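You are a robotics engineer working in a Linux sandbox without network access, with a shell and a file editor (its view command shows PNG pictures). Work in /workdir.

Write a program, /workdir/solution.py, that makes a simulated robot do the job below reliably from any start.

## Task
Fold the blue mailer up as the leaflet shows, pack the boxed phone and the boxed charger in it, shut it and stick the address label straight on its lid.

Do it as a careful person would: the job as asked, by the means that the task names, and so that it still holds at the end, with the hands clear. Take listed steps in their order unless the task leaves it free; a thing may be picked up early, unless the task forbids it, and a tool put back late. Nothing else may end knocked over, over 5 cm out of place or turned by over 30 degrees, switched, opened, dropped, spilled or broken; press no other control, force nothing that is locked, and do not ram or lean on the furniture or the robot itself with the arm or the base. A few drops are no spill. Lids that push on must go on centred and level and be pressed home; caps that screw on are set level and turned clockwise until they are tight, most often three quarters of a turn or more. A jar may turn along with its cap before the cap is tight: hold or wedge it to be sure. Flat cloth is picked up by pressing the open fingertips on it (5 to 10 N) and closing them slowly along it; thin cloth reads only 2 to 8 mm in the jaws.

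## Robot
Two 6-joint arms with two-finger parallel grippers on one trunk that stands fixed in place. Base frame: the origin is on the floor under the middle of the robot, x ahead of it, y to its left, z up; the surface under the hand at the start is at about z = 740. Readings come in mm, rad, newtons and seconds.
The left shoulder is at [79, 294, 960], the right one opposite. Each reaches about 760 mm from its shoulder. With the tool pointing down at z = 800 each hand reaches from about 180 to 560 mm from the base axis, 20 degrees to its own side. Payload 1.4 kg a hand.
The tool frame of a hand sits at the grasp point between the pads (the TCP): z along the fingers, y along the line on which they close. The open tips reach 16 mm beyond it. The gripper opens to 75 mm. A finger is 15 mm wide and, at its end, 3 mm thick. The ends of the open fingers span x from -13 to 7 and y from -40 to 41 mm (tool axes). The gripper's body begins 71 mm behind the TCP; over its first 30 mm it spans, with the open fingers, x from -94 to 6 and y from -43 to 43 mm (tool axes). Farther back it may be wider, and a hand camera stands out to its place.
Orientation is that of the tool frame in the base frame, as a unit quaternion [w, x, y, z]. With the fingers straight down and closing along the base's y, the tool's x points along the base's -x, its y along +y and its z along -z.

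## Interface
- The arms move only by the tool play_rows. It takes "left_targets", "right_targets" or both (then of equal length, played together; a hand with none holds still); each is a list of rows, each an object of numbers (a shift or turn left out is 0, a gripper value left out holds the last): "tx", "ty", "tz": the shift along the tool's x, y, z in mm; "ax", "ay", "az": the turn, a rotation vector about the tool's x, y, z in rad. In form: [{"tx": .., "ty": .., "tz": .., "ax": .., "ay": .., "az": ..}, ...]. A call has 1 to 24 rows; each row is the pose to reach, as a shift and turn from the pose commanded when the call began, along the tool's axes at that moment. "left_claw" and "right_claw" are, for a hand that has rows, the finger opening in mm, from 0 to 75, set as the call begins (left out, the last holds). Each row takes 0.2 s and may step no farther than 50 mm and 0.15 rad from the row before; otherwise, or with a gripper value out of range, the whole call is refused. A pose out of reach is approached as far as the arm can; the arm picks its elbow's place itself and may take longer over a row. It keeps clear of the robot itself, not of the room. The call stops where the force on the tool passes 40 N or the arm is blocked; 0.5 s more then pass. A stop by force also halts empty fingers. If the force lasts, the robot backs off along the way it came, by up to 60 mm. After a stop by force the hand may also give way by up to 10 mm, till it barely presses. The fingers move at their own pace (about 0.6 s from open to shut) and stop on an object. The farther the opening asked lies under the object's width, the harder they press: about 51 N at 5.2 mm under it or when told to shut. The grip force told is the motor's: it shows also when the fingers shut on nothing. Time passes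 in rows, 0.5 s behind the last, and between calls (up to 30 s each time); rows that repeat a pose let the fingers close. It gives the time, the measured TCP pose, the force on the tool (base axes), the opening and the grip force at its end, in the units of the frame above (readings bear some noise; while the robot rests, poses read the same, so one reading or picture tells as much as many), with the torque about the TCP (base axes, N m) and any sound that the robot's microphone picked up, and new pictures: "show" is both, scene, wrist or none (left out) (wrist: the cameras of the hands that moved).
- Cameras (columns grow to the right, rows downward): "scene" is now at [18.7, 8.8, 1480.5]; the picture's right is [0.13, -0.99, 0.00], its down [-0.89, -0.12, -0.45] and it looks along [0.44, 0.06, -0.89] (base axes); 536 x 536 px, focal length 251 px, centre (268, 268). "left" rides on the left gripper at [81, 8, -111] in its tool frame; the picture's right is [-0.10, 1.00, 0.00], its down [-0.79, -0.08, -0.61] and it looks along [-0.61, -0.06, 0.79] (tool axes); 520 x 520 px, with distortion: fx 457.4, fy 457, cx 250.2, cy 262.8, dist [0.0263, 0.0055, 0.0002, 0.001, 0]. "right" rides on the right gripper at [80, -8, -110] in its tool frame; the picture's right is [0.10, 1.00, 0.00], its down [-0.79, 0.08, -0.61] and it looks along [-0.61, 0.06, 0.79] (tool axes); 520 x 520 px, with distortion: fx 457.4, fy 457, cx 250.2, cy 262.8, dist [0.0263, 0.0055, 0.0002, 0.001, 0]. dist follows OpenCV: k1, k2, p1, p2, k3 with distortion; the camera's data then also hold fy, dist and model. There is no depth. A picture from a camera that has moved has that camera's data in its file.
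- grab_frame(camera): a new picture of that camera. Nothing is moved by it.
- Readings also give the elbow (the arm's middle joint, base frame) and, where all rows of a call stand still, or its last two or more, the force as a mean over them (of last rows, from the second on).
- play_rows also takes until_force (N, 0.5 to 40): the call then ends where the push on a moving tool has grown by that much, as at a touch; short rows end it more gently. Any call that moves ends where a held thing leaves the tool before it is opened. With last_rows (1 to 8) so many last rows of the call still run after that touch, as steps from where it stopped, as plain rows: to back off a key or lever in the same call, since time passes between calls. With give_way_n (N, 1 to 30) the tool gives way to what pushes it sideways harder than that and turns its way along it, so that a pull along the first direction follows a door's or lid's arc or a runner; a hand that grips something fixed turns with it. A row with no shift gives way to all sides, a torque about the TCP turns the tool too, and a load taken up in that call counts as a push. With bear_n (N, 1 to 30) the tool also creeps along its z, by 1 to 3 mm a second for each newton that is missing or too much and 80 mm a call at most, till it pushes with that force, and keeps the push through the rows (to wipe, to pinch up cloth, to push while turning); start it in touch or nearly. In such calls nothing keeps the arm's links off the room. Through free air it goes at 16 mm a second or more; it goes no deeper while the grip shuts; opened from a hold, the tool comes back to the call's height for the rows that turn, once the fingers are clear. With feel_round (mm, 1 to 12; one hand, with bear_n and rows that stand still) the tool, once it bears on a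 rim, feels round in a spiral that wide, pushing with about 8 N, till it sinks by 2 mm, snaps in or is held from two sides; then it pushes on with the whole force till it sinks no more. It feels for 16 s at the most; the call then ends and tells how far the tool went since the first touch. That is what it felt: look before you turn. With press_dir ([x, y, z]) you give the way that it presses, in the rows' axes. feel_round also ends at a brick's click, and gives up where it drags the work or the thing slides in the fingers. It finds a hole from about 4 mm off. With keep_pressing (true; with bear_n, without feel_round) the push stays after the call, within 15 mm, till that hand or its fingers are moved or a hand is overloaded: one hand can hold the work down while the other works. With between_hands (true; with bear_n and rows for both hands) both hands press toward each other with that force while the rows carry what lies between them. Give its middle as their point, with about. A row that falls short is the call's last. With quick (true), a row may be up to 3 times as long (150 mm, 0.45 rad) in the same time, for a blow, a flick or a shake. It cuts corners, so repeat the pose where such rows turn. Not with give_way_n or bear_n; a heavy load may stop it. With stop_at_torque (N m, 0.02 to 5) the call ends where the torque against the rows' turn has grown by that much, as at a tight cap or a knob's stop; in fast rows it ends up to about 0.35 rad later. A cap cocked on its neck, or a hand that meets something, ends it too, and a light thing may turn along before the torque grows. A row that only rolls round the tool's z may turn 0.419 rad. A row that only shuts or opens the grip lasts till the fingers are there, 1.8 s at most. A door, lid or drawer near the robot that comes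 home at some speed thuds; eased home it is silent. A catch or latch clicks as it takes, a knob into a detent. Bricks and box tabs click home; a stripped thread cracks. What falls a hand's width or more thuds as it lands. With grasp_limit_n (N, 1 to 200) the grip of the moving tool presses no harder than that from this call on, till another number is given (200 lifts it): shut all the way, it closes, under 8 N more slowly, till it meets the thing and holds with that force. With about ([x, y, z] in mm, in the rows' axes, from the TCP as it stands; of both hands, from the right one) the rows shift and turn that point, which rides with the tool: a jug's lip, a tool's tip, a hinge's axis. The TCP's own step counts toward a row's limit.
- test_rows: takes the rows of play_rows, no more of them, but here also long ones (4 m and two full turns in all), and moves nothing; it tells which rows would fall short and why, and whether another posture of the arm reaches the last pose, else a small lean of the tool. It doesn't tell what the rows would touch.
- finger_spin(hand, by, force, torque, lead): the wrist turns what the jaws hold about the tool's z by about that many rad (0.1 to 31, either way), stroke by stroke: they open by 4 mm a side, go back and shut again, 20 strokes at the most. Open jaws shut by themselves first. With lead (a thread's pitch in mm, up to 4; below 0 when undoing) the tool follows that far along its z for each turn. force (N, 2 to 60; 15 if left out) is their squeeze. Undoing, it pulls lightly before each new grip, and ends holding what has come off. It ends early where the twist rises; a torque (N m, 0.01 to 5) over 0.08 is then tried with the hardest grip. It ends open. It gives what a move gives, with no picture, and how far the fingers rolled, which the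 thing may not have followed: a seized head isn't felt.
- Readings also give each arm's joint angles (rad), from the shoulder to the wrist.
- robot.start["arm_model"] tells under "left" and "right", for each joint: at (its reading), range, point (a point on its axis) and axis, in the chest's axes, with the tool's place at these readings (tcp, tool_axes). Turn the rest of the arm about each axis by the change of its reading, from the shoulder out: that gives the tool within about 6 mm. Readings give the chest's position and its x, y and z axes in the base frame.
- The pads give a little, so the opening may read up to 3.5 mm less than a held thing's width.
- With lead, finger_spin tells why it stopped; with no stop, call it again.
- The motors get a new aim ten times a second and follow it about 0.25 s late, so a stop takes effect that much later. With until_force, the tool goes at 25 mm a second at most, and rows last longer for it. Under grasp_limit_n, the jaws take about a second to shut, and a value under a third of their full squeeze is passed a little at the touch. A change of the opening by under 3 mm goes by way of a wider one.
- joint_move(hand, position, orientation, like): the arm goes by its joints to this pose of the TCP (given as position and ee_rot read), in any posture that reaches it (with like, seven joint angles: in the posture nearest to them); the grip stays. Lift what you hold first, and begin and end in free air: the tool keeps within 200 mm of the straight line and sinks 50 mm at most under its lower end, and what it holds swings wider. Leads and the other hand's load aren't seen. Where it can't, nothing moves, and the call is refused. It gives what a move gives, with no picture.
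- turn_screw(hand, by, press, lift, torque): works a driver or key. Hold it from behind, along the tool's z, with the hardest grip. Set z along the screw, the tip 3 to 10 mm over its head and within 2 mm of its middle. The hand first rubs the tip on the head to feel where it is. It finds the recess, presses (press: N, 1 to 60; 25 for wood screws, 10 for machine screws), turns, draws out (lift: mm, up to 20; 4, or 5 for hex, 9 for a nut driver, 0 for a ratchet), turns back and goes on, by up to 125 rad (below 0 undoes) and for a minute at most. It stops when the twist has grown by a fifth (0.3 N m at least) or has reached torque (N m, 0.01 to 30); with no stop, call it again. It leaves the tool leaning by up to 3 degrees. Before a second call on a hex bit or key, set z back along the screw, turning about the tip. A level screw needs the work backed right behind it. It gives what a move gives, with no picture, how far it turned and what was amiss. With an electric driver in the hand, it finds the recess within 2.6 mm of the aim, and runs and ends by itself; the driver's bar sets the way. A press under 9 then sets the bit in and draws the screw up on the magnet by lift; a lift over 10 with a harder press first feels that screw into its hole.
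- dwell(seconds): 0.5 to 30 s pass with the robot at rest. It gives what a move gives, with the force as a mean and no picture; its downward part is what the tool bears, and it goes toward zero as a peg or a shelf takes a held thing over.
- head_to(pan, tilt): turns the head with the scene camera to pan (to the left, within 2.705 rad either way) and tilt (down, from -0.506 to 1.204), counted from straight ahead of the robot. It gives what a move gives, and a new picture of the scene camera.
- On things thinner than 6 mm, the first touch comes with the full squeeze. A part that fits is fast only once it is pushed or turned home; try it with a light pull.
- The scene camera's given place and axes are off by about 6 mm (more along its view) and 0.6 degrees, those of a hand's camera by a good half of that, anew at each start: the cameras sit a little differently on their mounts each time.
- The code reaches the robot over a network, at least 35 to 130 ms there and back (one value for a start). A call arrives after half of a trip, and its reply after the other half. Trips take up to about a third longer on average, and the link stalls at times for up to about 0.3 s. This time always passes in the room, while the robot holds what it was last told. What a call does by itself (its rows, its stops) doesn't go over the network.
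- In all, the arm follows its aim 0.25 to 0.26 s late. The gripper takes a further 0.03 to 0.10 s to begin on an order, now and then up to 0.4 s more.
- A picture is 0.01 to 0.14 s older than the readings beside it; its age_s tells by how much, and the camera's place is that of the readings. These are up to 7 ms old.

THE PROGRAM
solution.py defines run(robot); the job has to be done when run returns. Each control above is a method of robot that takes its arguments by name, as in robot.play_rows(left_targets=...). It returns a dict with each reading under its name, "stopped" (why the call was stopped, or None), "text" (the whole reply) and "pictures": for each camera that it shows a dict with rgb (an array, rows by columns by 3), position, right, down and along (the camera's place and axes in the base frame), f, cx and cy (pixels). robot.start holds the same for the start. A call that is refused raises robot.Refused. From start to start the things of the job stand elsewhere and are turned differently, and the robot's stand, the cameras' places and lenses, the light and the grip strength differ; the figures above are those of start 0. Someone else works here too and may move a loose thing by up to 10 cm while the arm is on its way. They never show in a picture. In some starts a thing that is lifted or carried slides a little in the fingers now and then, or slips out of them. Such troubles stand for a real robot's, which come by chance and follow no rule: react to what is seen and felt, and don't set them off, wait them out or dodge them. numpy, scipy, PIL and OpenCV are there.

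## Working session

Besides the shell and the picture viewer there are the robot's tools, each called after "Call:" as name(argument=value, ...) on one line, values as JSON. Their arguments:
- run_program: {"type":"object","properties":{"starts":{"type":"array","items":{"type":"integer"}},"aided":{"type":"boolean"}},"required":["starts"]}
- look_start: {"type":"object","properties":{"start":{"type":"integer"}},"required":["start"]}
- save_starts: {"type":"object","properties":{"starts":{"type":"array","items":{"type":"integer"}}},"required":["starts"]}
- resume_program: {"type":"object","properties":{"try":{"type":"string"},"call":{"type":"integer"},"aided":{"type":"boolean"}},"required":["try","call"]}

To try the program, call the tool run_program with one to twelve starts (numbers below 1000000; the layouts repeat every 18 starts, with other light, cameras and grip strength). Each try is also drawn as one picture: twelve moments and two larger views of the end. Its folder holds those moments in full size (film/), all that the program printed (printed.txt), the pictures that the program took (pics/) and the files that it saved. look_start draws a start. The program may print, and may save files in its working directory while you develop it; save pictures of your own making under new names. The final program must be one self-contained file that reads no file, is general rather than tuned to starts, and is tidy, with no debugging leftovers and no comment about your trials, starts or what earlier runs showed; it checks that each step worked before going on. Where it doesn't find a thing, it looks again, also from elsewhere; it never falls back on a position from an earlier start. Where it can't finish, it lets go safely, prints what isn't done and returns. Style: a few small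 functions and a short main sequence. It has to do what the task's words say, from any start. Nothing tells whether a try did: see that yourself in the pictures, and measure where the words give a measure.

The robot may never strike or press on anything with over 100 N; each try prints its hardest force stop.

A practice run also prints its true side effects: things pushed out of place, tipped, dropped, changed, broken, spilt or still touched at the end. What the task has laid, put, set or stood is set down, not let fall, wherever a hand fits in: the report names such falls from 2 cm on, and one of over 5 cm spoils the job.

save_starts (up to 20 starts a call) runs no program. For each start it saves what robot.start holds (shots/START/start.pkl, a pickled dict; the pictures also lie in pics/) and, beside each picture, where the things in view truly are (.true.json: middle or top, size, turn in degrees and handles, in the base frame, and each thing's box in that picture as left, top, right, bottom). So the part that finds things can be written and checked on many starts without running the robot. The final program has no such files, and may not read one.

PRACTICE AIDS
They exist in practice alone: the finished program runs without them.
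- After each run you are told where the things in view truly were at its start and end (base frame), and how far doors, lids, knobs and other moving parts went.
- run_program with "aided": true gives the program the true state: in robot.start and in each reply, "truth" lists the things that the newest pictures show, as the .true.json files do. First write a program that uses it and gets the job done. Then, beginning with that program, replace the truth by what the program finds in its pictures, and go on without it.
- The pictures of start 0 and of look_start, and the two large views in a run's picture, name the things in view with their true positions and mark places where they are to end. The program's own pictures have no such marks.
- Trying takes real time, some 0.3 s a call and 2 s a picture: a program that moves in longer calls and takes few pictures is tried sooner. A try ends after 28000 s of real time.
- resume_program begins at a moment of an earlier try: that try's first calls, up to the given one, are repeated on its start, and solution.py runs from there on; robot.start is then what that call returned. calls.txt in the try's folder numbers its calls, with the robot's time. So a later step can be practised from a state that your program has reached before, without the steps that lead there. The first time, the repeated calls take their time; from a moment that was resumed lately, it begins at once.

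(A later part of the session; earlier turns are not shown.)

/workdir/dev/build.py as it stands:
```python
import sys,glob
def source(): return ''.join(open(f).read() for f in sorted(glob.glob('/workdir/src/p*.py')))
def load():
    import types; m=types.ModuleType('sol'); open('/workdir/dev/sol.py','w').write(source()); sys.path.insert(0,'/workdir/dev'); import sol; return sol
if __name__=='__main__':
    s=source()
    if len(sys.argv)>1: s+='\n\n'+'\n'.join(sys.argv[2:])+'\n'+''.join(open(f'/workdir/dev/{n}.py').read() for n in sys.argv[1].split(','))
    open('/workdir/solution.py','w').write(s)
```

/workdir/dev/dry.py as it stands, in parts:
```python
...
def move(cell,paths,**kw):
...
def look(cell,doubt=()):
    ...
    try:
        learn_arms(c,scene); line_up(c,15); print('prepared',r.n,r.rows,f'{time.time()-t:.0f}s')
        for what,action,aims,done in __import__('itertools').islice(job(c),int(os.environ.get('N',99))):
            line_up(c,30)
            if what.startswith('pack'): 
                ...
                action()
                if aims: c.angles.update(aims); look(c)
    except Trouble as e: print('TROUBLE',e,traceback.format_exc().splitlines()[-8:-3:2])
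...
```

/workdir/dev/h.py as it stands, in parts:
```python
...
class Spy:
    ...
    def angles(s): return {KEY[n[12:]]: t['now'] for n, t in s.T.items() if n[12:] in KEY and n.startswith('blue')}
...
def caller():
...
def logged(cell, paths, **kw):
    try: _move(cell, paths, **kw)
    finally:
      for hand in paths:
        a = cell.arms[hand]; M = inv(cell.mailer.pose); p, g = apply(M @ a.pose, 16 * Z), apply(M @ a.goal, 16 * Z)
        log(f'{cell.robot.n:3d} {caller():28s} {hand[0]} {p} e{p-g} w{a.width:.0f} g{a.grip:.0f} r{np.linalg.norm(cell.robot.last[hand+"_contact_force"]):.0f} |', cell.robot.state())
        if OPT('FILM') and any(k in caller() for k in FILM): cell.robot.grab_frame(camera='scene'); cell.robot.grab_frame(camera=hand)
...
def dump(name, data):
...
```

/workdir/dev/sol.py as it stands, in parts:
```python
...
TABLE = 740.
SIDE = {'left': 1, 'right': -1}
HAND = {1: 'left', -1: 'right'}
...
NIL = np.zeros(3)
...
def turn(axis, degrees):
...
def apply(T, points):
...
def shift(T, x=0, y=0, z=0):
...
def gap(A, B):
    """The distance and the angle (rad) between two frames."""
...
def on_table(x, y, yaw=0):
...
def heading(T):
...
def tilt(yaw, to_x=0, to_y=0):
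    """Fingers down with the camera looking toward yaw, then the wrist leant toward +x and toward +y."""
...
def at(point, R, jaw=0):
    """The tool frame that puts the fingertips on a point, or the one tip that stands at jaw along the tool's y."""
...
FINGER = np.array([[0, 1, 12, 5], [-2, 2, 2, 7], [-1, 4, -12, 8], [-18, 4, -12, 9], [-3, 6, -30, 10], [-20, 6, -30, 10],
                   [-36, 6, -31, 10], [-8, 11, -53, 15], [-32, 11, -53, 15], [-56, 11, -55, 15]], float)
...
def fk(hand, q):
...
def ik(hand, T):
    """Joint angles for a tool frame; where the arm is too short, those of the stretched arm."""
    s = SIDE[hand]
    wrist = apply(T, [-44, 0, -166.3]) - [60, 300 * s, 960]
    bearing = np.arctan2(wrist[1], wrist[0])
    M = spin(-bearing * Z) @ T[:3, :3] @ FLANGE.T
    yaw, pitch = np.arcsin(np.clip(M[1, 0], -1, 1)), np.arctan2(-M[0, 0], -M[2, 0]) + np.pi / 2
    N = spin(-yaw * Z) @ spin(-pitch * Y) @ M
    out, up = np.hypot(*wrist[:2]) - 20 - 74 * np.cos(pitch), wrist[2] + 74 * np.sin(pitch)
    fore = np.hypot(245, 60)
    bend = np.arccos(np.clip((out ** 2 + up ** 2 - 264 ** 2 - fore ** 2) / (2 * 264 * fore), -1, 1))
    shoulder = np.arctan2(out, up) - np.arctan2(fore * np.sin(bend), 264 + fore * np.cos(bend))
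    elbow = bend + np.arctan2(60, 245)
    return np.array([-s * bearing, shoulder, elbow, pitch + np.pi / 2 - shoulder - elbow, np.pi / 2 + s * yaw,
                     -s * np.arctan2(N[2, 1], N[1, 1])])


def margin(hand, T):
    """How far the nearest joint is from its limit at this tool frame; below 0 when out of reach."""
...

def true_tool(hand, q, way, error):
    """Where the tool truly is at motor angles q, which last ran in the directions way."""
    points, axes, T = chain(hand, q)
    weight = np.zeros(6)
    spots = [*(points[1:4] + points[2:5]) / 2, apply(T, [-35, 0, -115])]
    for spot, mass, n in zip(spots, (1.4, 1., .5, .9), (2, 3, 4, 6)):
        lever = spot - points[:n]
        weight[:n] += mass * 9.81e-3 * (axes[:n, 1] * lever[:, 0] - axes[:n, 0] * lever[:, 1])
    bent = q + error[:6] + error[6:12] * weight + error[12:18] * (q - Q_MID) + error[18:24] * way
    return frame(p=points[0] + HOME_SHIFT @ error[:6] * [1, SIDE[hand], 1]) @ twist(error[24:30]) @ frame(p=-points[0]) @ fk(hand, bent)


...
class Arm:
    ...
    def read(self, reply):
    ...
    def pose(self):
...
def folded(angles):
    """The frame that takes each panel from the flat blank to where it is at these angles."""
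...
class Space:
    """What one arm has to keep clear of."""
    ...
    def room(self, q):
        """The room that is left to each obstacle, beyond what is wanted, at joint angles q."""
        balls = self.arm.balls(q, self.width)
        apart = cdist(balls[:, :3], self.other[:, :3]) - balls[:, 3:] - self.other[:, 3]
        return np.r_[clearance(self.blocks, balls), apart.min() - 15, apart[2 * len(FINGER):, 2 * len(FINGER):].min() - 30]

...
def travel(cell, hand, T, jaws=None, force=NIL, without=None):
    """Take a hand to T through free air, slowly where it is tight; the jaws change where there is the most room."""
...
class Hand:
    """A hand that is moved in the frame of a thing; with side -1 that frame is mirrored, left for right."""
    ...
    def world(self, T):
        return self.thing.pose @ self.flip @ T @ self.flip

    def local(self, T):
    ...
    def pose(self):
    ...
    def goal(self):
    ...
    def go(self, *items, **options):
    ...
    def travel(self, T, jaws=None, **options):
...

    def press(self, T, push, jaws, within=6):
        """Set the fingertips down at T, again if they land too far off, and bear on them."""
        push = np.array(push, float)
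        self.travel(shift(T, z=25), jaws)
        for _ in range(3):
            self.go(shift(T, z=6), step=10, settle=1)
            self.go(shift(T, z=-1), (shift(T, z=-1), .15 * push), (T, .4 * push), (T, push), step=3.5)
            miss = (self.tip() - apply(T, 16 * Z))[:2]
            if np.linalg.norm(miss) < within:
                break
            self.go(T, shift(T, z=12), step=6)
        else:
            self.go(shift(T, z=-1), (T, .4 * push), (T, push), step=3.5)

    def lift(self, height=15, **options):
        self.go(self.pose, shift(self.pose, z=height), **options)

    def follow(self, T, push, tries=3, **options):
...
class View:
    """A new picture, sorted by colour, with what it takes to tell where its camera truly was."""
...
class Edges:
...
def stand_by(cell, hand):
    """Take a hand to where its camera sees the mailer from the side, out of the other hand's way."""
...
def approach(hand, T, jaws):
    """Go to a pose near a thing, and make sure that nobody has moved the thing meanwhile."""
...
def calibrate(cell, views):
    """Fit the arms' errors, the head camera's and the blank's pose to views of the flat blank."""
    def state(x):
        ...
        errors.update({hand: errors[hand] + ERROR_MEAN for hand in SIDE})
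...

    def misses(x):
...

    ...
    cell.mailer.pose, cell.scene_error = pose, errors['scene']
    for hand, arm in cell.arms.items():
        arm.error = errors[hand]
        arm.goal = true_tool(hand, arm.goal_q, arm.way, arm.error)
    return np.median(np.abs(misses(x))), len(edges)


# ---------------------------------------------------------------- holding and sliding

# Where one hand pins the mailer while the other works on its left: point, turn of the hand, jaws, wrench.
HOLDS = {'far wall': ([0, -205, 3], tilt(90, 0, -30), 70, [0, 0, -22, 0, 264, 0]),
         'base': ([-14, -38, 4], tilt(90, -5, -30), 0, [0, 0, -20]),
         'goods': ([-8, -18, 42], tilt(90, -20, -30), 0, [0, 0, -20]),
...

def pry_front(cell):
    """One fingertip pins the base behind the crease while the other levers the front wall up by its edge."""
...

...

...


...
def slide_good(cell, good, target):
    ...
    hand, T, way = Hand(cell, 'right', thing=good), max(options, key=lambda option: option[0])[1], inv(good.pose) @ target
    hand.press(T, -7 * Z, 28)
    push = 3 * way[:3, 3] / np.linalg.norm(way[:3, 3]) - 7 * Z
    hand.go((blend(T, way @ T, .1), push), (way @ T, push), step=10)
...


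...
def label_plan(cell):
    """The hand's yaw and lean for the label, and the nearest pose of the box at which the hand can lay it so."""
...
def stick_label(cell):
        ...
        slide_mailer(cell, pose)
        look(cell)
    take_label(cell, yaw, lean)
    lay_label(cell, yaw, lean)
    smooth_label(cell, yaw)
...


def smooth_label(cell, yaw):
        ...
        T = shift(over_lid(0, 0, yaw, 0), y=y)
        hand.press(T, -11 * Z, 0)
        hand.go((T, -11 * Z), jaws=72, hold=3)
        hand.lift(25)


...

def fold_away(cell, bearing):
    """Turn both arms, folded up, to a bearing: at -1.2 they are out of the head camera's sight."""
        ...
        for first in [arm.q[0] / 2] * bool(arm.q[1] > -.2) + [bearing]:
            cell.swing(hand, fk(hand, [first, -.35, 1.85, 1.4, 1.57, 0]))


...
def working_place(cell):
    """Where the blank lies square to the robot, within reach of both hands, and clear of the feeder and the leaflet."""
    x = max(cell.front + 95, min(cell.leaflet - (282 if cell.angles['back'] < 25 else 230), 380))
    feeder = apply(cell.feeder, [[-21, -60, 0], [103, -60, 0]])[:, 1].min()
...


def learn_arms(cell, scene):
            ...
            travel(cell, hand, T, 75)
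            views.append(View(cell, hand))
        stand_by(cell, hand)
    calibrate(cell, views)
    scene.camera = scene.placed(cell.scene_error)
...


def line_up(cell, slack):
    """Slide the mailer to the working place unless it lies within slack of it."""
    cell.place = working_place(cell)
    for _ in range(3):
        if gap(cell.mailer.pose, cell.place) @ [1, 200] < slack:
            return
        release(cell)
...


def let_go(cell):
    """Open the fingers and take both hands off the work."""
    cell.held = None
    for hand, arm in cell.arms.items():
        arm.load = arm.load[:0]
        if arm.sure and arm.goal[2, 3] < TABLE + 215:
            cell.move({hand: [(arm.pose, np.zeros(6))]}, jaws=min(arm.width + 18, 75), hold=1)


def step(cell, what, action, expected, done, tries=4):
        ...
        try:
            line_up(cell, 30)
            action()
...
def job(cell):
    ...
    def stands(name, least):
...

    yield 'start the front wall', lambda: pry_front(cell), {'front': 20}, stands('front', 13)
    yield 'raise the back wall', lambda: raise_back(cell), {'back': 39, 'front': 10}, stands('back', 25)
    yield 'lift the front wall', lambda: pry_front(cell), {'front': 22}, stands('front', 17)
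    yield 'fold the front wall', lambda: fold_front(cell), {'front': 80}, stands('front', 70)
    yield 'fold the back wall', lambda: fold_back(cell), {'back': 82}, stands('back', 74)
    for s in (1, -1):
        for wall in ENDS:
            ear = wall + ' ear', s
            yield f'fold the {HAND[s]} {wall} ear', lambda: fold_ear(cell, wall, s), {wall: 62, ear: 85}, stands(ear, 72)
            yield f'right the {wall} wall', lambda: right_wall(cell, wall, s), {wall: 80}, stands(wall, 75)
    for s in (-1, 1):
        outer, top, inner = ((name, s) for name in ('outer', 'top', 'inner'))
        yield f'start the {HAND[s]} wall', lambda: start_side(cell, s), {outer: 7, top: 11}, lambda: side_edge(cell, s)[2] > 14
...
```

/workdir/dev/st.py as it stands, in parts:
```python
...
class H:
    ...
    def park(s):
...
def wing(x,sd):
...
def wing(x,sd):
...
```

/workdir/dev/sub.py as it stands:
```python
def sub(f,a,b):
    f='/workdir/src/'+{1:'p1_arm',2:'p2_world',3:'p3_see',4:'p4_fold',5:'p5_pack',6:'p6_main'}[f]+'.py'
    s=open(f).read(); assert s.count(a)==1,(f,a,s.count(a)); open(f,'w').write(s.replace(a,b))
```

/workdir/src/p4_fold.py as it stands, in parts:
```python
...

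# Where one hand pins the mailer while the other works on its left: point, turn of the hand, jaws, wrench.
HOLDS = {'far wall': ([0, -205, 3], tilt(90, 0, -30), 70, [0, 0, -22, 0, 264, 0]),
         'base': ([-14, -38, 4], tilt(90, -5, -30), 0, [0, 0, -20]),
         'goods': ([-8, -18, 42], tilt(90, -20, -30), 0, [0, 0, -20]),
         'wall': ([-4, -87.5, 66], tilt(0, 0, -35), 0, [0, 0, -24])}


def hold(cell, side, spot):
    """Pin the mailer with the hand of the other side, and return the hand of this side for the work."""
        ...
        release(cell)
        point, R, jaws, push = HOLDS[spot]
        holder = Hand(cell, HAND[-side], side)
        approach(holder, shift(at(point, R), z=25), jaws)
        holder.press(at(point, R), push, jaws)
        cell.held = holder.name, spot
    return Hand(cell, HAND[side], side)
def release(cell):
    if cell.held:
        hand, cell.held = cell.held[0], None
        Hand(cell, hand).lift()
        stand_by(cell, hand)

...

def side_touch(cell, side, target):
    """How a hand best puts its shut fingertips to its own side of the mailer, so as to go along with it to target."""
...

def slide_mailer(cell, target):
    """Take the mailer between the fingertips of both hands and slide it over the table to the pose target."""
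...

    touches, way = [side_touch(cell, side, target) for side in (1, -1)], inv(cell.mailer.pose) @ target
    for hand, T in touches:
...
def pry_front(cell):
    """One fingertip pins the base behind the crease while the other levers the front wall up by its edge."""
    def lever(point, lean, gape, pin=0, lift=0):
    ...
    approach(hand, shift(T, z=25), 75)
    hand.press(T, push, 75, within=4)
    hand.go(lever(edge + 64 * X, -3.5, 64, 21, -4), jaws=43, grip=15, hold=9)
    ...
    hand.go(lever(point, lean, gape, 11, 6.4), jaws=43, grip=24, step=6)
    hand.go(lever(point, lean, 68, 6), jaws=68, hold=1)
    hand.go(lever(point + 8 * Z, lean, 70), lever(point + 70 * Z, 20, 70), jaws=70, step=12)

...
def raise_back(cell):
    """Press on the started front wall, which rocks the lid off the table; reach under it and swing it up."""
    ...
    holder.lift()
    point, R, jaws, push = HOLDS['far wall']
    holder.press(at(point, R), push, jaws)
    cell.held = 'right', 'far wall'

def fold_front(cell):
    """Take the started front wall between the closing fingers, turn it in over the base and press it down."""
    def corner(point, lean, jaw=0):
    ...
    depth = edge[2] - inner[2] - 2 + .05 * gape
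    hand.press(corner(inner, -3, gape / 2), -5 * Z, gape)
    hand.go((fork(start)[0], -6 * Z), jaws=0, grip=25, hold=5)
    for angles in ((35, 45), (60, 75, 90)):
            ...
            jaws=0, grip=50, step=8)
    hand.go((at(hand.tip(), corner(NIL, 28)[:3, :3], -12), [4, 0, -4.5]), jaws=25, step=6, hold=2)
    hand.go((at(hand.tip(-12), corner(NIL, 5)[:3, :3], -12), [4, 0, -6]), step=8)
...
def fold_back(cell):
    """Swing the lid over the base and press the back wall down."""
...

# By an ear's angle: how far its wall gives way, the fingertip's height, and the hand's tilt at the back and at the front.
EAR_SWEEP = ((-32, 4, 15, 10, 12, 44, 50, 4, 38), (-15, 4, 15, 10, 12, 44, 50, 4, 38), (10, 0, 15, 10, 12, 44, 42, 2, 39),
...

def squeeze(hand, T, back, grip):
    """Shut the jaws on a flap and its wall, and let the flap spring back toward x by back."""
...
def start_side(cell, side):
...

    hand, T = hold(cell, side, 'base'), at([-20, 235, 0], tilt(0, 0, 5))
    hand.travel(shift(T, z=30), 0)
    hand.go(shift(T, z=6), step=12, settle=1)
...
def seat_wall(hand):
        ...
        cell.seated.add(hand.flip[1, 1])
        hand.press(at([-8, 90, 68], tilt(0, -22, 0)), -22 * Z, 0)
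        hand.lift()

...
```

```bash
cd /workdir && grep -h 'pry_front' runs/082_start0/log.txt runs/082_start11/log.txt | grep -v travel | sed -e 's/step\///; s/  */ /g; s/\[ /[/g; s/ \]/]/g; s/pry_front//' | cut -c1-130; sed -n '/=== 9/,/TROUBLE/p' runs/082_start11/log.txt | sed -e 's/  */ /g' | cut -c1-170
```

```text
 84 /press:489 l [-81.6 44.3 7.2] e[-0.1 -0.7 0.5] w75 g0 r0 | M[380 37 -1.4] 
 85 /press:490 l [-85.1 42.9 0.6] e[-3.6 -2.1 -0.1] w74 g0 r18 | M[380 37 -1.4] 
 86 /press:494 l [-81.2 43.6 13.] e[0.3 -1.4 0.3] w75 g0 r3 | M[380 37 -1.4] 
 88 /press:489 l [-83.9 47.6 3.6] e[-2.3 2.6 -3.1] w75 g0 r5 | M[380 37 -1.4] 
 89 /press:490 l [-86. 45.7 0.4] e[-4.5 0.7 -0.3] w74 g0 r17 | M[380 37 -1.4] 
 90 /press:494 l [-81.2 44.9 13.8] e[0.3 -0.1 1.1] w75 g0 r4 | M[380 37 -1.4] 
 92 /press:489 l [-81.9 45.5 5.3] e[-0.3 0.5 -1.4] w75 g0 r1 | M[380 37 -1.4] 
 93 /press:490 l [-84.6 44.1 0.8] e[-3.1 -0.9 0.1] w75 g0 r17 | M[380 37 -1.4] 
 94 :964 l [-88.9 44.2 0.1] e[-6.4 -0.8 -0.9] w60 g11 r18 | M[377 37 -1.2] 
 95 :965 l [-85.7 45. 9.4] e[2.3 0.7 -0.9] w60 g10 r16 | M[377 37 -1.2] F=16
 96 :968 l [-77.7 45.5 19.5] e[3.1 0.4 -1.2] w59 g25 r17 | M[377 37 -1.2] F=38
 97 :969 l [-84.8 44.5 24.2] e[-0.7 -0.6 1.2] w68 g0 r7 | M[377 37 -1.2] F=12
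 98 :970 l [-89.1 44.8 84.4] e[0.3 -0.3 -0.6] w69 g0 r5 | M[376 37 -1.2] F=12
109 /press:489 l [-79.6 42.3 6.7] e[0.7 -2.7 0.] w75 g0 r1 | M[376 37 -1.2] F=12
110 /press:490 l [-82.3 42.2 1.] e[-2. -2.8 0.3] w74 g0 r17 | M[376 37 -1.2] F=12
111 :964 l [-87.1 43.4 0.1] e[-5.8 -1.6 -1.] w60 g14 r17 | M[374 38 -1.0] F=12
112 :965 l [-84.1 43.6 9.2] e[2.2 0.4 -1.] w59 g10 r15 | M[374 38 -1.0] F=29
113 :968 l [-77.6 44.3 24.6] e[1.7 1.1 4.3] w47 g16 r16 | M[374 38 -1.0] F=55
114 :969 l [-79.5 41.6 24.2] e[3.5 -1.7 1.2] w68 g0 r7 | M[378 36 -0.2] F=22
115 :970 l [-89.2 44.2 83.] e[-0.8 0.9 -2.] w69 g0 r7 | M[377 37 -0.4] F=22
149 /press:489 l [-79.3 42.7 6.3] e[1.1 -2.3 -0.4] w75 g0 r4 | M[378 33 -2.4] F=12 B=38
150 /press:490 l [-83.5 44.2 0.2] e[-3. -0.8 -0.5] w74 g0 r20 | M[378 33 -2.4] F=12 B=38
151 :964 l [-87.3 42.6 0.2] e[-5.9 -2.4 -0.9] w60 g10 r18 | M[376 34 -1.8] F=12 B=38
152 :965 l [-84.1 43.1 9.2] e[2.3 0.6 -1.] w59 g12 r16 | M[376 34 -1.8] F=29 B=38
153 :968 l [-77.5 44. 24.3] e[1.8 1. 4.] w47 g16 r18 | M[376 34 -1.8] F=55 B=38
154 :969 l [-82.5 42.6 24.] e[0.6 -0.4 1.] w67 g0 r5 | M[377 34 -2.0] F=24 B=38
155 :970 l [-89.9 42.9 84.2] e[-1.4 -0.1 -0.7] w70 g0 r4 | M[377 34 -2.0] F=24 B=38
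 92 /press:489 l [-83. 46.3 5.6] e[-1.5 1.3 -1.1] w75 g0 r4 | M[374 46 1.2] 
 93 /press:490 l [-84.1 42.1 1.3] e[-2.5 -2.9 0.6] w75 g0 r19 | M[374 46 1.2] 
 94 :964 l [-89.7 43.1 0.3] e[-7.1 -1.9 -0.7] w58 g9 r19 | M[372 47 1.3] 
 95 :965 l [-86.9 42.3 10.1] e[1.9 -1. 0.1] w57 g14 r16 | M[372 47 1.3] F=16
 96 :968 l [-79.9 43. 22.1] e[2.4 0.7 2.4] w52 g16 r18 | M[372 47 1.3] F=39
 97 :969 l [-83.1 41.6 24.1] e[3.6 -0.8 1.1] w67 g0 r9 | M[372 47 1.3] F=14
 98 :970 l [-93.5 43. 84.7] e[-1.4 0.6 -0.3] w69 g0 r8 | M[372 47 1.3] F=14
109 /press:489 l [-81.2 44.8 6.2] e[-1.2 -0.2 -0.6] w74 g0 r7 | M[372 47 1.3] F=14
110 /press:490 l [-83.7 43.9 1.3] e[-3.7 -1.1 0.6] w74 g0 r19 | M[372 47 1.3] F=14
111 :964 l [-86.9 44.4 0.5] e[-5.9 -0.6 -0.5] w62 g10 r20 | M[369 47 1.6] F=14
112 :965 l [-85. 44. 9.7] e[0.9 -0.5 -0.8] w58 g14 r15 | M[370 47 1.6] F=30
113 :968 l [-77.7 44.7 22.9] e[2.6 0.7 2.7] w50 g20 r17 | M[370 47 1.6] F=55
114 :969 l [-79.8 43.3 24.] e[4.5 -0.6 1.] w68 g0 r8 | M[374 46 1.4] F=24
115 :970 l [-90.5 43. 86.1] e[-0.9 -0.9 1.1] w70 g0 r1 | M[373 46 1.2] F=24
149 /press:489 l [-81.4 45.7 6.] e[-2. 0.7 -0.8] w75 g0 r4 | M[373 41 -0.8] F=17 B=37
150 /press:490 l [-81.4 43.7 1.3] e[-2. -1.3 0.6] w74 g0 r18 | M[373 41 -0.8] F=17 B=37
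151 :964 l [-86.2 44.3 0.6] e[-5.8 -0.7 -0.4] w58 g10 r18 | M[372 41 -0.6] F=17 B=36
152 :965 l [-83.6 44. 9.7] e[1.7 -0.4 -0.4] w57 g13 r15 | M[372 41 -0.6] F=34 B=36
153 :968 l [-76. 44.9 22.6] e[3. 1. 2.8] w48 g19 r17 | M[372 41 -0.6] F=59 B=36
154 :969 l [-78.8 46.5 24.9] e[0. 0. 0.] w62 g0 r2 | M[373 43 -0.6] F=26 B=36
=== 9 fold the right back ear (call 316, clock 636, real 687, cpu 57) M[366 38 -1.3] rbe=-5 F=81 lfe=73 B=58 lbe=90
317 release/lift:499 r [-30.7 -51.1 9.2] e[-5.5 -3.6 -8.7] w0 g44 r3 | M[365 37 -1.3] rbe=-5 F=81 lfe=73 B=58 lbe=90
318 stand_by/travel:439 r [-56.7 -47.8 58.5] e[-5.9 -1.6 -7.2] w0 g44 r4 | M[365 37 -1.3] rbe=-5 F=81 lfe=73 B=58 lbe=90
319 stand_by/travel:440 r [ 16.5 -191.7 229.6] e[-3.2 0.9 -3.6] w75 g0 r4 | M[354 36 -4.0] rbe=-5 F=81 lfe=73 B=58 lbe=90
321 travel/travel:440 l [-11.9 38.1 23.3] e[ 2.1 0.1 -5.7] w0 g43 r3 | M[354 36 -3.9] rbe=-5 F=75 lfe=73 B=59 lbe=90
323 TRACK ['s', 'l'] err [1.2 0.9 -0.1] rbe:-0/-5 lbe:94/90 (0.5s)
 TROUBLE Trouble('the mailer has moved')
```

```bash
cd /workdir && cat > /tmp/e3.py <<'EOF'
import sys; sys.path.insert(0,'/workdir/dev')
from sub import sub
sub(1,"""    bend = np.arccos(np.clip((out ** 2 + up ** 2 - 264 ** 2 - fore ** 2) / (2 * 264 * fore), -1, 1))
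""","""    cosine = (out ** 2 + up ** 2 - 264 ** 2 - fore ** 2) / (2 * 264 * fore)
    bend = np.arccos(max(cosine, -1)) if cosine < 1 else 1 - cosine
""")
sub(1,"""where the arm is too short, those of the stretched arm.""","""where the arm is too short, its elbow is overstretched.""")
sub(1,"""def true_tool(""","""def within_reach(hand, T):
    \"\"\"The tool frame T, leant a little about the fingertips if that is needed to keep the joints off their limits.\"\"\"
    for _ in range(8):
        if margin(hand, T) < .08:
            T = max((at(apply(T, 16 * Z), turn(axis, way) @ T[:3, :3]) for axis in (X, Y, Z) for way in (-2, 2)), key=lambda T: margin(hand, T))
    return T


def true_tool(""")
sub(2,"""        return self.thing.pose @ self.flip @ T @ self.flip
""","""        return within_reach(self.name, self.thing.pose @ self.flip @ T @ self.flip)
""")
sub(2,"apart.min() - 15, apart[2 * len(FINGER):, 2 * len(FINGER):].min() - 30]","apart.min() - 25, apart[2 * len(FINGER):, 2 * len(FINGER):].min() - 50]")
sub(2,"""    def press(self, T, push, jaws, within=6):
        \"\"\"Set the fingertips down at T, again if they land too far off, and bear on them.\"\"\"
        push = np.array(push, float)
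        self.travel(shift(T, z=25), jaws)
""","""    def press(self, T, push, within=6):
        \"\"\"Lower the fingertips to T, again if they land too far off, and bear on them.\"\"\"
        push = np.array(push, float)
""")
sub(2,"""    def lift(self, height=15, **options):
        self.go(self.pose, shift(self.pose, z=height), **options)
""","""    def lift(self, height=25):
        self.go(self.pose, shift(self.pose, z=8), shift(self.pose, z=height), step=15)
""")
sub(4,"""# Where one hand pins the mailer while the other works on its left: point, turn of the hand, jaws, wrench.
HOLDS = {'far wall': ([0, -205, 3], tilt(90, 0, -30), 70, [0, 0, -22, 0, 264, 0]),
         'base': ([-14, -38, 4], tilt(90, -5, -30), 0, [0, 0, -20]),
         'goods': ([-8, -18, 42], tilt(90, -20, -30), 0, [0, 0, -20]),
         'wall': ([-4, -87.5, 66], tilt(0, 0, -35), 0, [0, 0, -24])}
""","""# Where one hand pins the mailer while the other works on its left: pose, jaws, wrench, and the height to come down from.
HOLDS = {'far wall': (at([0, -205, 3], tilt(90, 0, -30)), 70, [0, 0, -22, 0, 264, 0], 30),
         'base': (at([-10, -38, 4], tilt(90, -5, -30)), 0, [0, 0, -20], 85),
         'goods': (at([-8, -18, 42], tilt(90, -20, -30)), 0, [0, 0, -20], 50),
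         'wall': (at([-4, -87.5, 66], tilt(0, 0, -35)), 0, [0, 0, -24], 30)}
""")
sub(4,"""        point, R, jaws, push = HOLDS[spot]
        holder = Hand(cell, HAND[-side], side)
        approach(holder, shift(at(point, R), z=25), jaws)
        holder.press(at(point, R), push, jaws)
""","""        T, jaws, push, height = HOLDS[spot]
        holder = Hand(cell, HAND[-side], side)
        approach(holder, shift(T, z=height), jaws)
        holder.press(T, push)
""")
sub(4,"""        hand, cell.held = cell.held[0], None
        Hand(cell, hand).lift()
""","""        (hand, spot), cell.held = cell.held, None
        Hand(cell, hand).lift(HOLDS[spot][3])
""")
s=open('/workdir/src/p4_fold.py').read()
a=s.index('def side_touch('); b=s.index('def slide_mailer(')
s=s[:a]+'''def side_touch(cell, side, point, target):
    """How easily, and in what pose, a hand puts its shut fingertips to a point on its side of the mailer and goes along to target."""
    space, flip, best = Space(cell, HAND[side], 0), np.diag([1, side, 1, 1]), (-np.inf, None)
    space.other = space.other + 1000 * np.r_[Z, 0]
    options = [(abs(yaw) / 30 + abs(to_x) / 10 + abs(to_y - 10 - point[2] * .7) / 10, at(point, tilt(yaw, to_x, to_y)))
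               for yaw, to_x, to_y in product((0, -45, 45, -90, 90), (0, -15, 15, 30), (0, 10, 25))]
    for cost, T in sorted(options, key=lambda option: option[0]):
        if 8 - cost > best[0]:
            near = flip @ shift(T, 0, 14, 14) @ flip
            ease = min(8, space.ease([cell.mailer.pose @ near]), space.ease([target @ near], fixed=True))
            best = max(best, (ease - cost, T), key=lambda option: option[0])
    return best


def clamp(cell, target):
    """The best pair of hand poses for taking the mailer by its side edges, by its flat ears, or by its finished sides."""
    points = [[x, 226, 0] for x in (0, 30, -30)] + [[x, 140, 0] for x in (-80, 80) if max(cell.angles['front'], cell.angles['back']) < 5]
    options = []
    for point in [[x, 98, 22] for x in (0, 15, -15)] if len(cell.seated) == 2 else points:
        eases, poses = zip(*(side_touch(cell, side, point, target) for side in (1, -1)))
        options.append((min(eases) - abs(point[0]) / 25, poses))
    return zip((Hand(cell, HAND[side], side) for side in (1, -1)), max(options, key=lambda option: option[0])[1])


'''+s[b:]
a=s.index("# By an ear's angle"); b=s.index('def squeeze(')
s=s[:a]+'''# By an ear's angle: that of its wall, which gives way, and the hand's tilt at the back and at the front.
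EAR_SWEEP = ((-34, 78, 20, 15, 42, 60, -22, 37), (-12, 78, 20, 15, 44, 60, -22, 38), (15, 80, 20, 10, 45, 60, -24, 40),
             (45, 80, 20, 0, 47, 60, -25, 40), (70, 78, 20, -10, 48, 60, -25, 40), (95, 74, 20, -15, 50, 60, -24, 40),
             (120, 68, 20, -20, 50, 60, -20, 40), (140, 63, 20, -25, 50, 60, -15, 40), (155, 60, 20, -25, 50, 60, -13, 40))
ENDS = {'back': 1, 'front': -1}


def fold_ear(cell, wall, side):
    """Sweep an ear round with the shut fingertips, nearly onto its wall."""
    right_wall(cell, wall, side)
    hand, end, ear, path = hold(cell, side, 'base'), ENDS[wall], (wall + ' ear', 1), []
    for angle, leaning, *tilts in EAR_SWEEP:
        panel = folded({wall: leaning, ear: angle})[ear]
        T = at(apply(panel, [end * 69, 123, -6]), tilt(*tilts[:3] if end > 0 else tilts[3:]))
        path.append((shift(T, z=max(0, 20 - apply(T, 16 * Z)[2])), 1.4 * (angle > 0) * panel[:3, 2]))
    hand.travel(shift(path[0][0], 0, 35, 15), 0)
    hand.go(path[0], step=12, settle=1)
    hand.go(*path[1:6], step=8)
    hand.go(*path[6:], step=6)
    hand.go(*[shift(hand.goal, -end * x, y, z) for x, y, z in (NIL, (25, -3, 8), (40, 20, 45))], step=20)
    cell.angles.update({wall: 60, (wall + ' ear', side): 85})
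    right_wall(cell, wall, side)


def right_wall(cell, wall, side):
    """Bring a wall that was pushed out upright again, the back one by the lid's wing."""
    if cell.angles[wall] < 73:
        hand, end = hold(cell, side, 'base'), ENDS[wall]
        T = at([58, 122, 122], tilt(0, -14, 20)) if end > 0 else at([-66, 60, 48], tilt(30, -10, 25))
        hand.travel(shift(T, end * (20 + T[2, 3] / 45 * (90 - cell.angles[wall])), 2), 0)
        hand.go((T, -1.5 * end * X), step=12)
        hand.go(shift(T, 18 * end, 2), shift(T, 18 * end, 40, 15), step=20)
        cell.angles[wall] = 80


'''+s[b:]
open('/workdir/src/p4_fold.py','w').write(s)
sub(4,"touches, way = [side_touch(cell, side, target) for side in (1, -1)], inv","touches, way = list(clamp(cell, target)), inv")
sub(4,"hand.press(T, push, 75, within=4)","hand.press(T, push)")
sub(4,"""    hand.go(lever(point, lean, 68, 6), jaws=68, hold=1)
""","""    hand.go(lever(point + Z, lean, hand.arm.width + 6), jaws=hand.arm.width + 6)
""")
sub(4,"""    point, R, jaws, push = HOLDS['far wall']
    holder.press(at(point, R), push, jaws)
""","""    T, jaws, push, height = HOLDS['far wall']
    holder.travel(shift(T, z=height), jaws)
    holder.press(T, push)
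""")
sub(4,"""    hand.press(corner(inner, -3, gape / 2), -5 * Z, gape)
""","""    hand.travel(shift(corner(inner, -3, gape / 2), z=30), gape)
    hand.press(corner(inner, -3, gape / 2), -5 * Z)
""")
sub(4,"[4, 0, -4.5]), jaws=25","[3.2, 0, -5]), jaws=25")
sub(4,"""        hand.press(at([-8, 90, 68], tilt(0, -22, 0)), -22 * Z, 0)
""","""        hand.go(at([-8, 90, 80], tilt(0, -22, 0)), jaws=0, step=15)
        hand.press(at([-8, 90, 68], tilt(0, -22, 0)), -22 * Z)
""")
sub(4,"""    hand, T = hold(cell, side, 'base'), at([-20, 235, 0], tilt(0, 0, 5))
""","""    for wall in ENDS:
        right_wall(cell, wall, side)
    hand, T = hold(cell, side, 'base'), at([-20, 235, 0], tilt(0, 0, 5))
""")
sub(5,"""    hand.press(T, -7 * Z, 28)
""","""    hand.travel(shift(T, z=30), 28)
    hand.press(T, -7 * Z)
""")
sub(5,"""        hand.press(T, -11 * Z, 0)
""","""        hand.go(shift(T, z=20), jaws=0, hold=2)
        hand.press(T, -11 * Z)
""")
sub(6,"""    yield 'start the front wall', lambda: pry_front(cell), {'front': 20}, stands('front', 13)
    yield 'raise the back wall', lambda: raise_back(cell), {'back': 39, 'front': 10}, stands('back', 25)
    yield 'lift the front wall', lambda: pry_front(cell), {'front': 22}, stands('front', 17)
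    yield 'fold the front wall', lambda: fold_front(cell), {'front': 80}, stands('front', 70)
    yield 'fold the back wall', lambda: fold_back(cell), {'back': 82}, stands('back', 74)
    for s in (1, -1):
        for wall in ENDS:
            ear = wall + ' ear', s
            yield f'fold the {HAND[s]} {wall} ear', lambda: fold_ear(cell, wall, s), {wall: 62, ear: 85}, stands(ear, 72)
            yield f'right the {wall} wall', lambda: right_wall(cell, wall, s), {wall: 80}, stands(wall, 75)
    for s in (-1, 1):
""","""    yield 'start the front wall', lambda: pry_front(cell), {'front': 20}, stands('front', 16)
    yield 'raise the back wall', lambda: raise_back(cell), {'back': 39, 'front': 10}, stands('back', 25)
    yield 'fold the back wall', lambda: fold_back(cell), {'back': 80}, stands('back', 74)
    yield 'lift the front wall', lambda: pry_front(cell), {'front': 22, 'back': 78}, stands('front', 18)
    yield 'fold the front wall', lambda: fold_front(cell), {'front': 78, 'back': 70}, stands('front', 70)
    for wall, s in (('front', 1), ('front', -1), ('back', -1), ('back', 1)):
        ear = wall + ' ear', s
        yield f'fold the {HAND[s]} {wall} ear', lambda: fold_ear(cell, wall, s), {wall: 80, ear: 85}, stands(ear, 72)
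    for s in (1, -1):
""")
sub(6,"""            views.append(View(cell, hand))
        stand_by(cell, hand)
""","""            views.append(View(cell, hand))
        travel(cell, hand, fk(hand, [0, *FOLDED]))
""")
sub(6,"def fold_away(","FOLDED = -.35, 1.85, 1.4, 1.57, 0\n\n\ndef fold_away(")
sub(6,"[first, -.35, 1.85, 1.4, 1.57, 0]","[first, *FOLDED]")
sub(6,"else 230), 380))","else 230), 377))")
sub(6,"""def line_up(cell, slack):
    \"\"\"Slide the mailer to the working place unless it lies within slack of it.\"\"\"
""","""def line_up(cell):
    \"\"\"Slide the mailer to the working place unless it lies near enough.\"\"\"
""")
sub(6,"""        if gap(cell.mailer.pose, cell.place) @ [1, 200] < slack:
""","""        if (np.abs([*(cell.mailer.pose - cell.place)[:2, 3], heading(cell.mailer.pose)]) < [15, 22, 6.5]).all():
""")
sub(6,"line_up(cell, 30)","line_up(cell)")
sub(6,"""    look(cell)
    line_up(cell, 15)
""","""    look(cell)
""")
sub(6,"""    cell.held = None
    for hand, arm in cell.arms.items():
        arm.load = arm.load[:0]
        if arm.sure and arm.goal[2, 3] < TABLE + 215:
            cell.move({hand: [(arm.pose, np.zeros(6))]}, jaws=min(arm.width + 18, 75), hold=1)
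""","""    for hand, arm in cell.arms.items():
        arm.load = arm.load[:0]
        if cell.held and hand == cell.held[0]:
            Hand(cell, hand).go((Hand(cell, hand).pose, -15 * Z))
        elif arm.sure and arm.goal[2, 3] < TABLE + 215:
            cell.move({hand: [(shift(arm.pose, z=3), np.zeros(6))]}, jaws=min(arm.width + 8, 75), hold=1)
    for hand in SIDE:
        if not cell.held or hand != cell.held[0]:
            stand_by(cell, hand)
    release(cell)
""")
s=open('/workdir/dev/h.py').read()
s=s.replace("""        a = cell.arms[hand]; M = inv""","""        a = cell.arms[hand]; dump('servo.pkl', (cell.robot.n, hand, caller(), a.goal_q, a.q, ik(hand, a.aim), a.way, a.wrench, kw, cell.robot.last[hand + '_contact_force']))
        M = inv""")
open('/workdir/dev/h.py','w').write(s)
s=open('/workdir/dev/dry.py').read()
s=s.replace("line_up(c,15)","line_up(c)").replace("line_up(c,30)","line_up(c)").replace("if aims: c.angles.update(aims); look(c)","c.angles.update(aims); look(c)")
open('/workdir/dev/dry.py','w').write(s)
EOF
python3 /tmp/e3.py && cd dev && (python3 dry.py 0 2 9 > /tmp/a.txt 2>&1 & python3 dry.py 15 16 14 > /tmp/b.txt 2>&1; wait; cat /tmp/a.txt /tmp/b.txt | grep -v "wing\|take_label" | cut -c1-200)
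```

```text
start 0 [376.3  24. ] 5 -> [377.  25.]
prepared 29 357 5s
calls 421 rows 3429 37s
   stand_by:790 l T otherbody:-38
   start_side:1131 l T feeder:-8
   start_side:1133 l feeder:-10
   smooth_label:1448 l otherbody:-38
   smooth_label:1449 l otherbody:-34
   smooth_label:1450 l otherbody:-32
   smooth_label:1451 l otherbody:-38
start 2 [436. 136.] 16 -> [377.  45.]
prepared 62 712 10s
calls 438 rows 3555 36s
   stand_by:790 l T otherbody:-38
   smooth_label:1448 l otherbody:-37
   smooth_label:1449 l otherbody:-34
   smooth_label:1450 l otherbody:-31
   smooth_label:1451 l otherbody:-38
start 9 [325.9  35.5] -30 -> [353.9   0.8]
prepared 61 701 11s
calls 458 rows 3769 49s
   stand_by:790 l T otherbody:-38
   slide_mailer:941 l T feeder:-12
   slide_mailer:944 l feeder:-15
   slide_mailer:948 l feeder:-8
   fold_ear:1086 r T wallR:-23
   start_side:1131 l T feeder:-15
   start_side:1132 l feeder:-19
   start_side:1133 l feeder:-19
   start_side:1134 l feeder:-10
   fold_side:1150 l T feeder:-12
   fold_side:1151 l feeder:-15
   fold_side:1152 l feeder:-10
   fold_side:1153 l feeder:-10
   smooth_label:1448 l otherbody:-37
   smooth_label:1449 l otherbody:-34
   smooth_label:1450 l otherbody:-31
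   smooth_label:1451 l otherbody:-38
start 15 [294.4  96.8] 37 -> [307.4  45. ]
prepared 45 535 8s
calls 455 rows 3749 45s
   slide_mailer:941 l T feeder:-25
   slide_mailer:941 r T phone:-19
   slide_mailer:943 l feeder:-13
   stand_by:790 l T otherbody:-38
   pry_front:977 l T plate:-19
   pry_front:978 l plate:-19
   pry_front:979 l plate:-20
   pry_front:980 l plate:-12
   raise_back:1010 r T plate:-15
   raise_back:1011 r plate:-15
   raise_back:1012 r plate:-18
   fold_back:1060 l T wallL:-19 leaflet:-18
   fold_back:1061 l leaflet:-18
   fold_ear:1086 r T wallR:-35
   fold_ear:1088 r wallR:-9
   pack:1348 r plate:-14
   pack:1349 r plate:-14
   shut_lid:1252 r pole:-15
   lay_label:1419 l T otherbody:-35
   smooth_label:1448 l otherbody:-37
   smooth_label:1449 l otherbody:-34
   smooth_label:1450 l otherbody:-31
   smooth_label:1451 l otherbody:-38
start 16 [413.6  55.2] 36 -> [377.    5.8]
prepared 59 680 11s
calls 437 rows 3560 41s
   stand_by:790 l T otherbody:-38
   slide_mailer:944 l feeder:-10
   slide_mailer:946 l feeder:-10
   slide_mailer:948 l feeder:-11
   smooth_label:1448 l otherbody:-37
   smooth_label:1449 l otherbody:-34
   smooth_label:1450 l otherbody:-31
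   smooth_label:1451 l otherbody:-38
start 14 [400.   4.] -21 -> [377.  25.]
prepared 53 626 8s
calls 433 rows 3592 48s
   stand_by:790 l T otherbody:-38
   start_side:1131 l T feeder:-31
   start_side:1132 l feeder:-13
   start_side:1133 l feeder:-17
   fold_side:1150 l T feeder:-35
   fold_side:1151 l feeder:-20
   fold_side:1152 l feeder:-10
   fold_side:1153 l feeder:-10
   smooth_label:1448 l otherbody:-37
   smooth_label:1449 l otherbody:-34
   smooth_label:1450 l otherbody:-31
   smooth_label:1451 l otherbody:-38
```

```bash
cd /workdir && cat > /tmp/e4.py <<'EOF'
import sys; sys.path.insert(0,'/workdir/dev')
from sub import sub
sub(6,"""    return on_table(x, min(np.clip(cell.mailer.pose[1, 3], 25, 45), feeder - 265))""",
"""    return on_table(x, min(np.clip(cell.mailer.pose[1, 3], 25, 40), feeder - (150 if 1 in cell.seated else 290)))""")
sub(5,"""    yaw, lean, pose = label_plan(cell)
    if gap(pose, cell.mailer.pose) @ [1, 100] > 5:
        slide_mailer(cell, pose)
        look(cell)
""","""    yaw, lean, pose = label_plan(cell)
    if gap(pose, cell.mailer.pose) @ [1, 100] > 5:
        slide_mailer(cell, pose)
        look(cell)
    park(cell, 'right')
""")
sub(6,"""FOLDED = -.35, 1.85, 1.4, 1.57, 0


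""","")
sub(6,"travel(cell, hand, fk(hand, [0, *FOLDED]))","park(cell, hand)")
sub(2,"""def aim_camera(""","""def park(cell, hand):
    travel(cell, hand, fk(hand, [0, *FOLDED]))


def aim_camera(""")
sub(2,"""# Places to try on a way:""","""FOLDED = -.35, 1.85, 1.4, 1.57, 0       # the joints of an arm that is out of the way, but for the first
# Places to try on a way:""")
EOF
python3 /tmp/e4.py; python3 dev/build.py h "UNTIL=13" "TRUTH=0" "TRIES=3"
```

```text
(no output)
```

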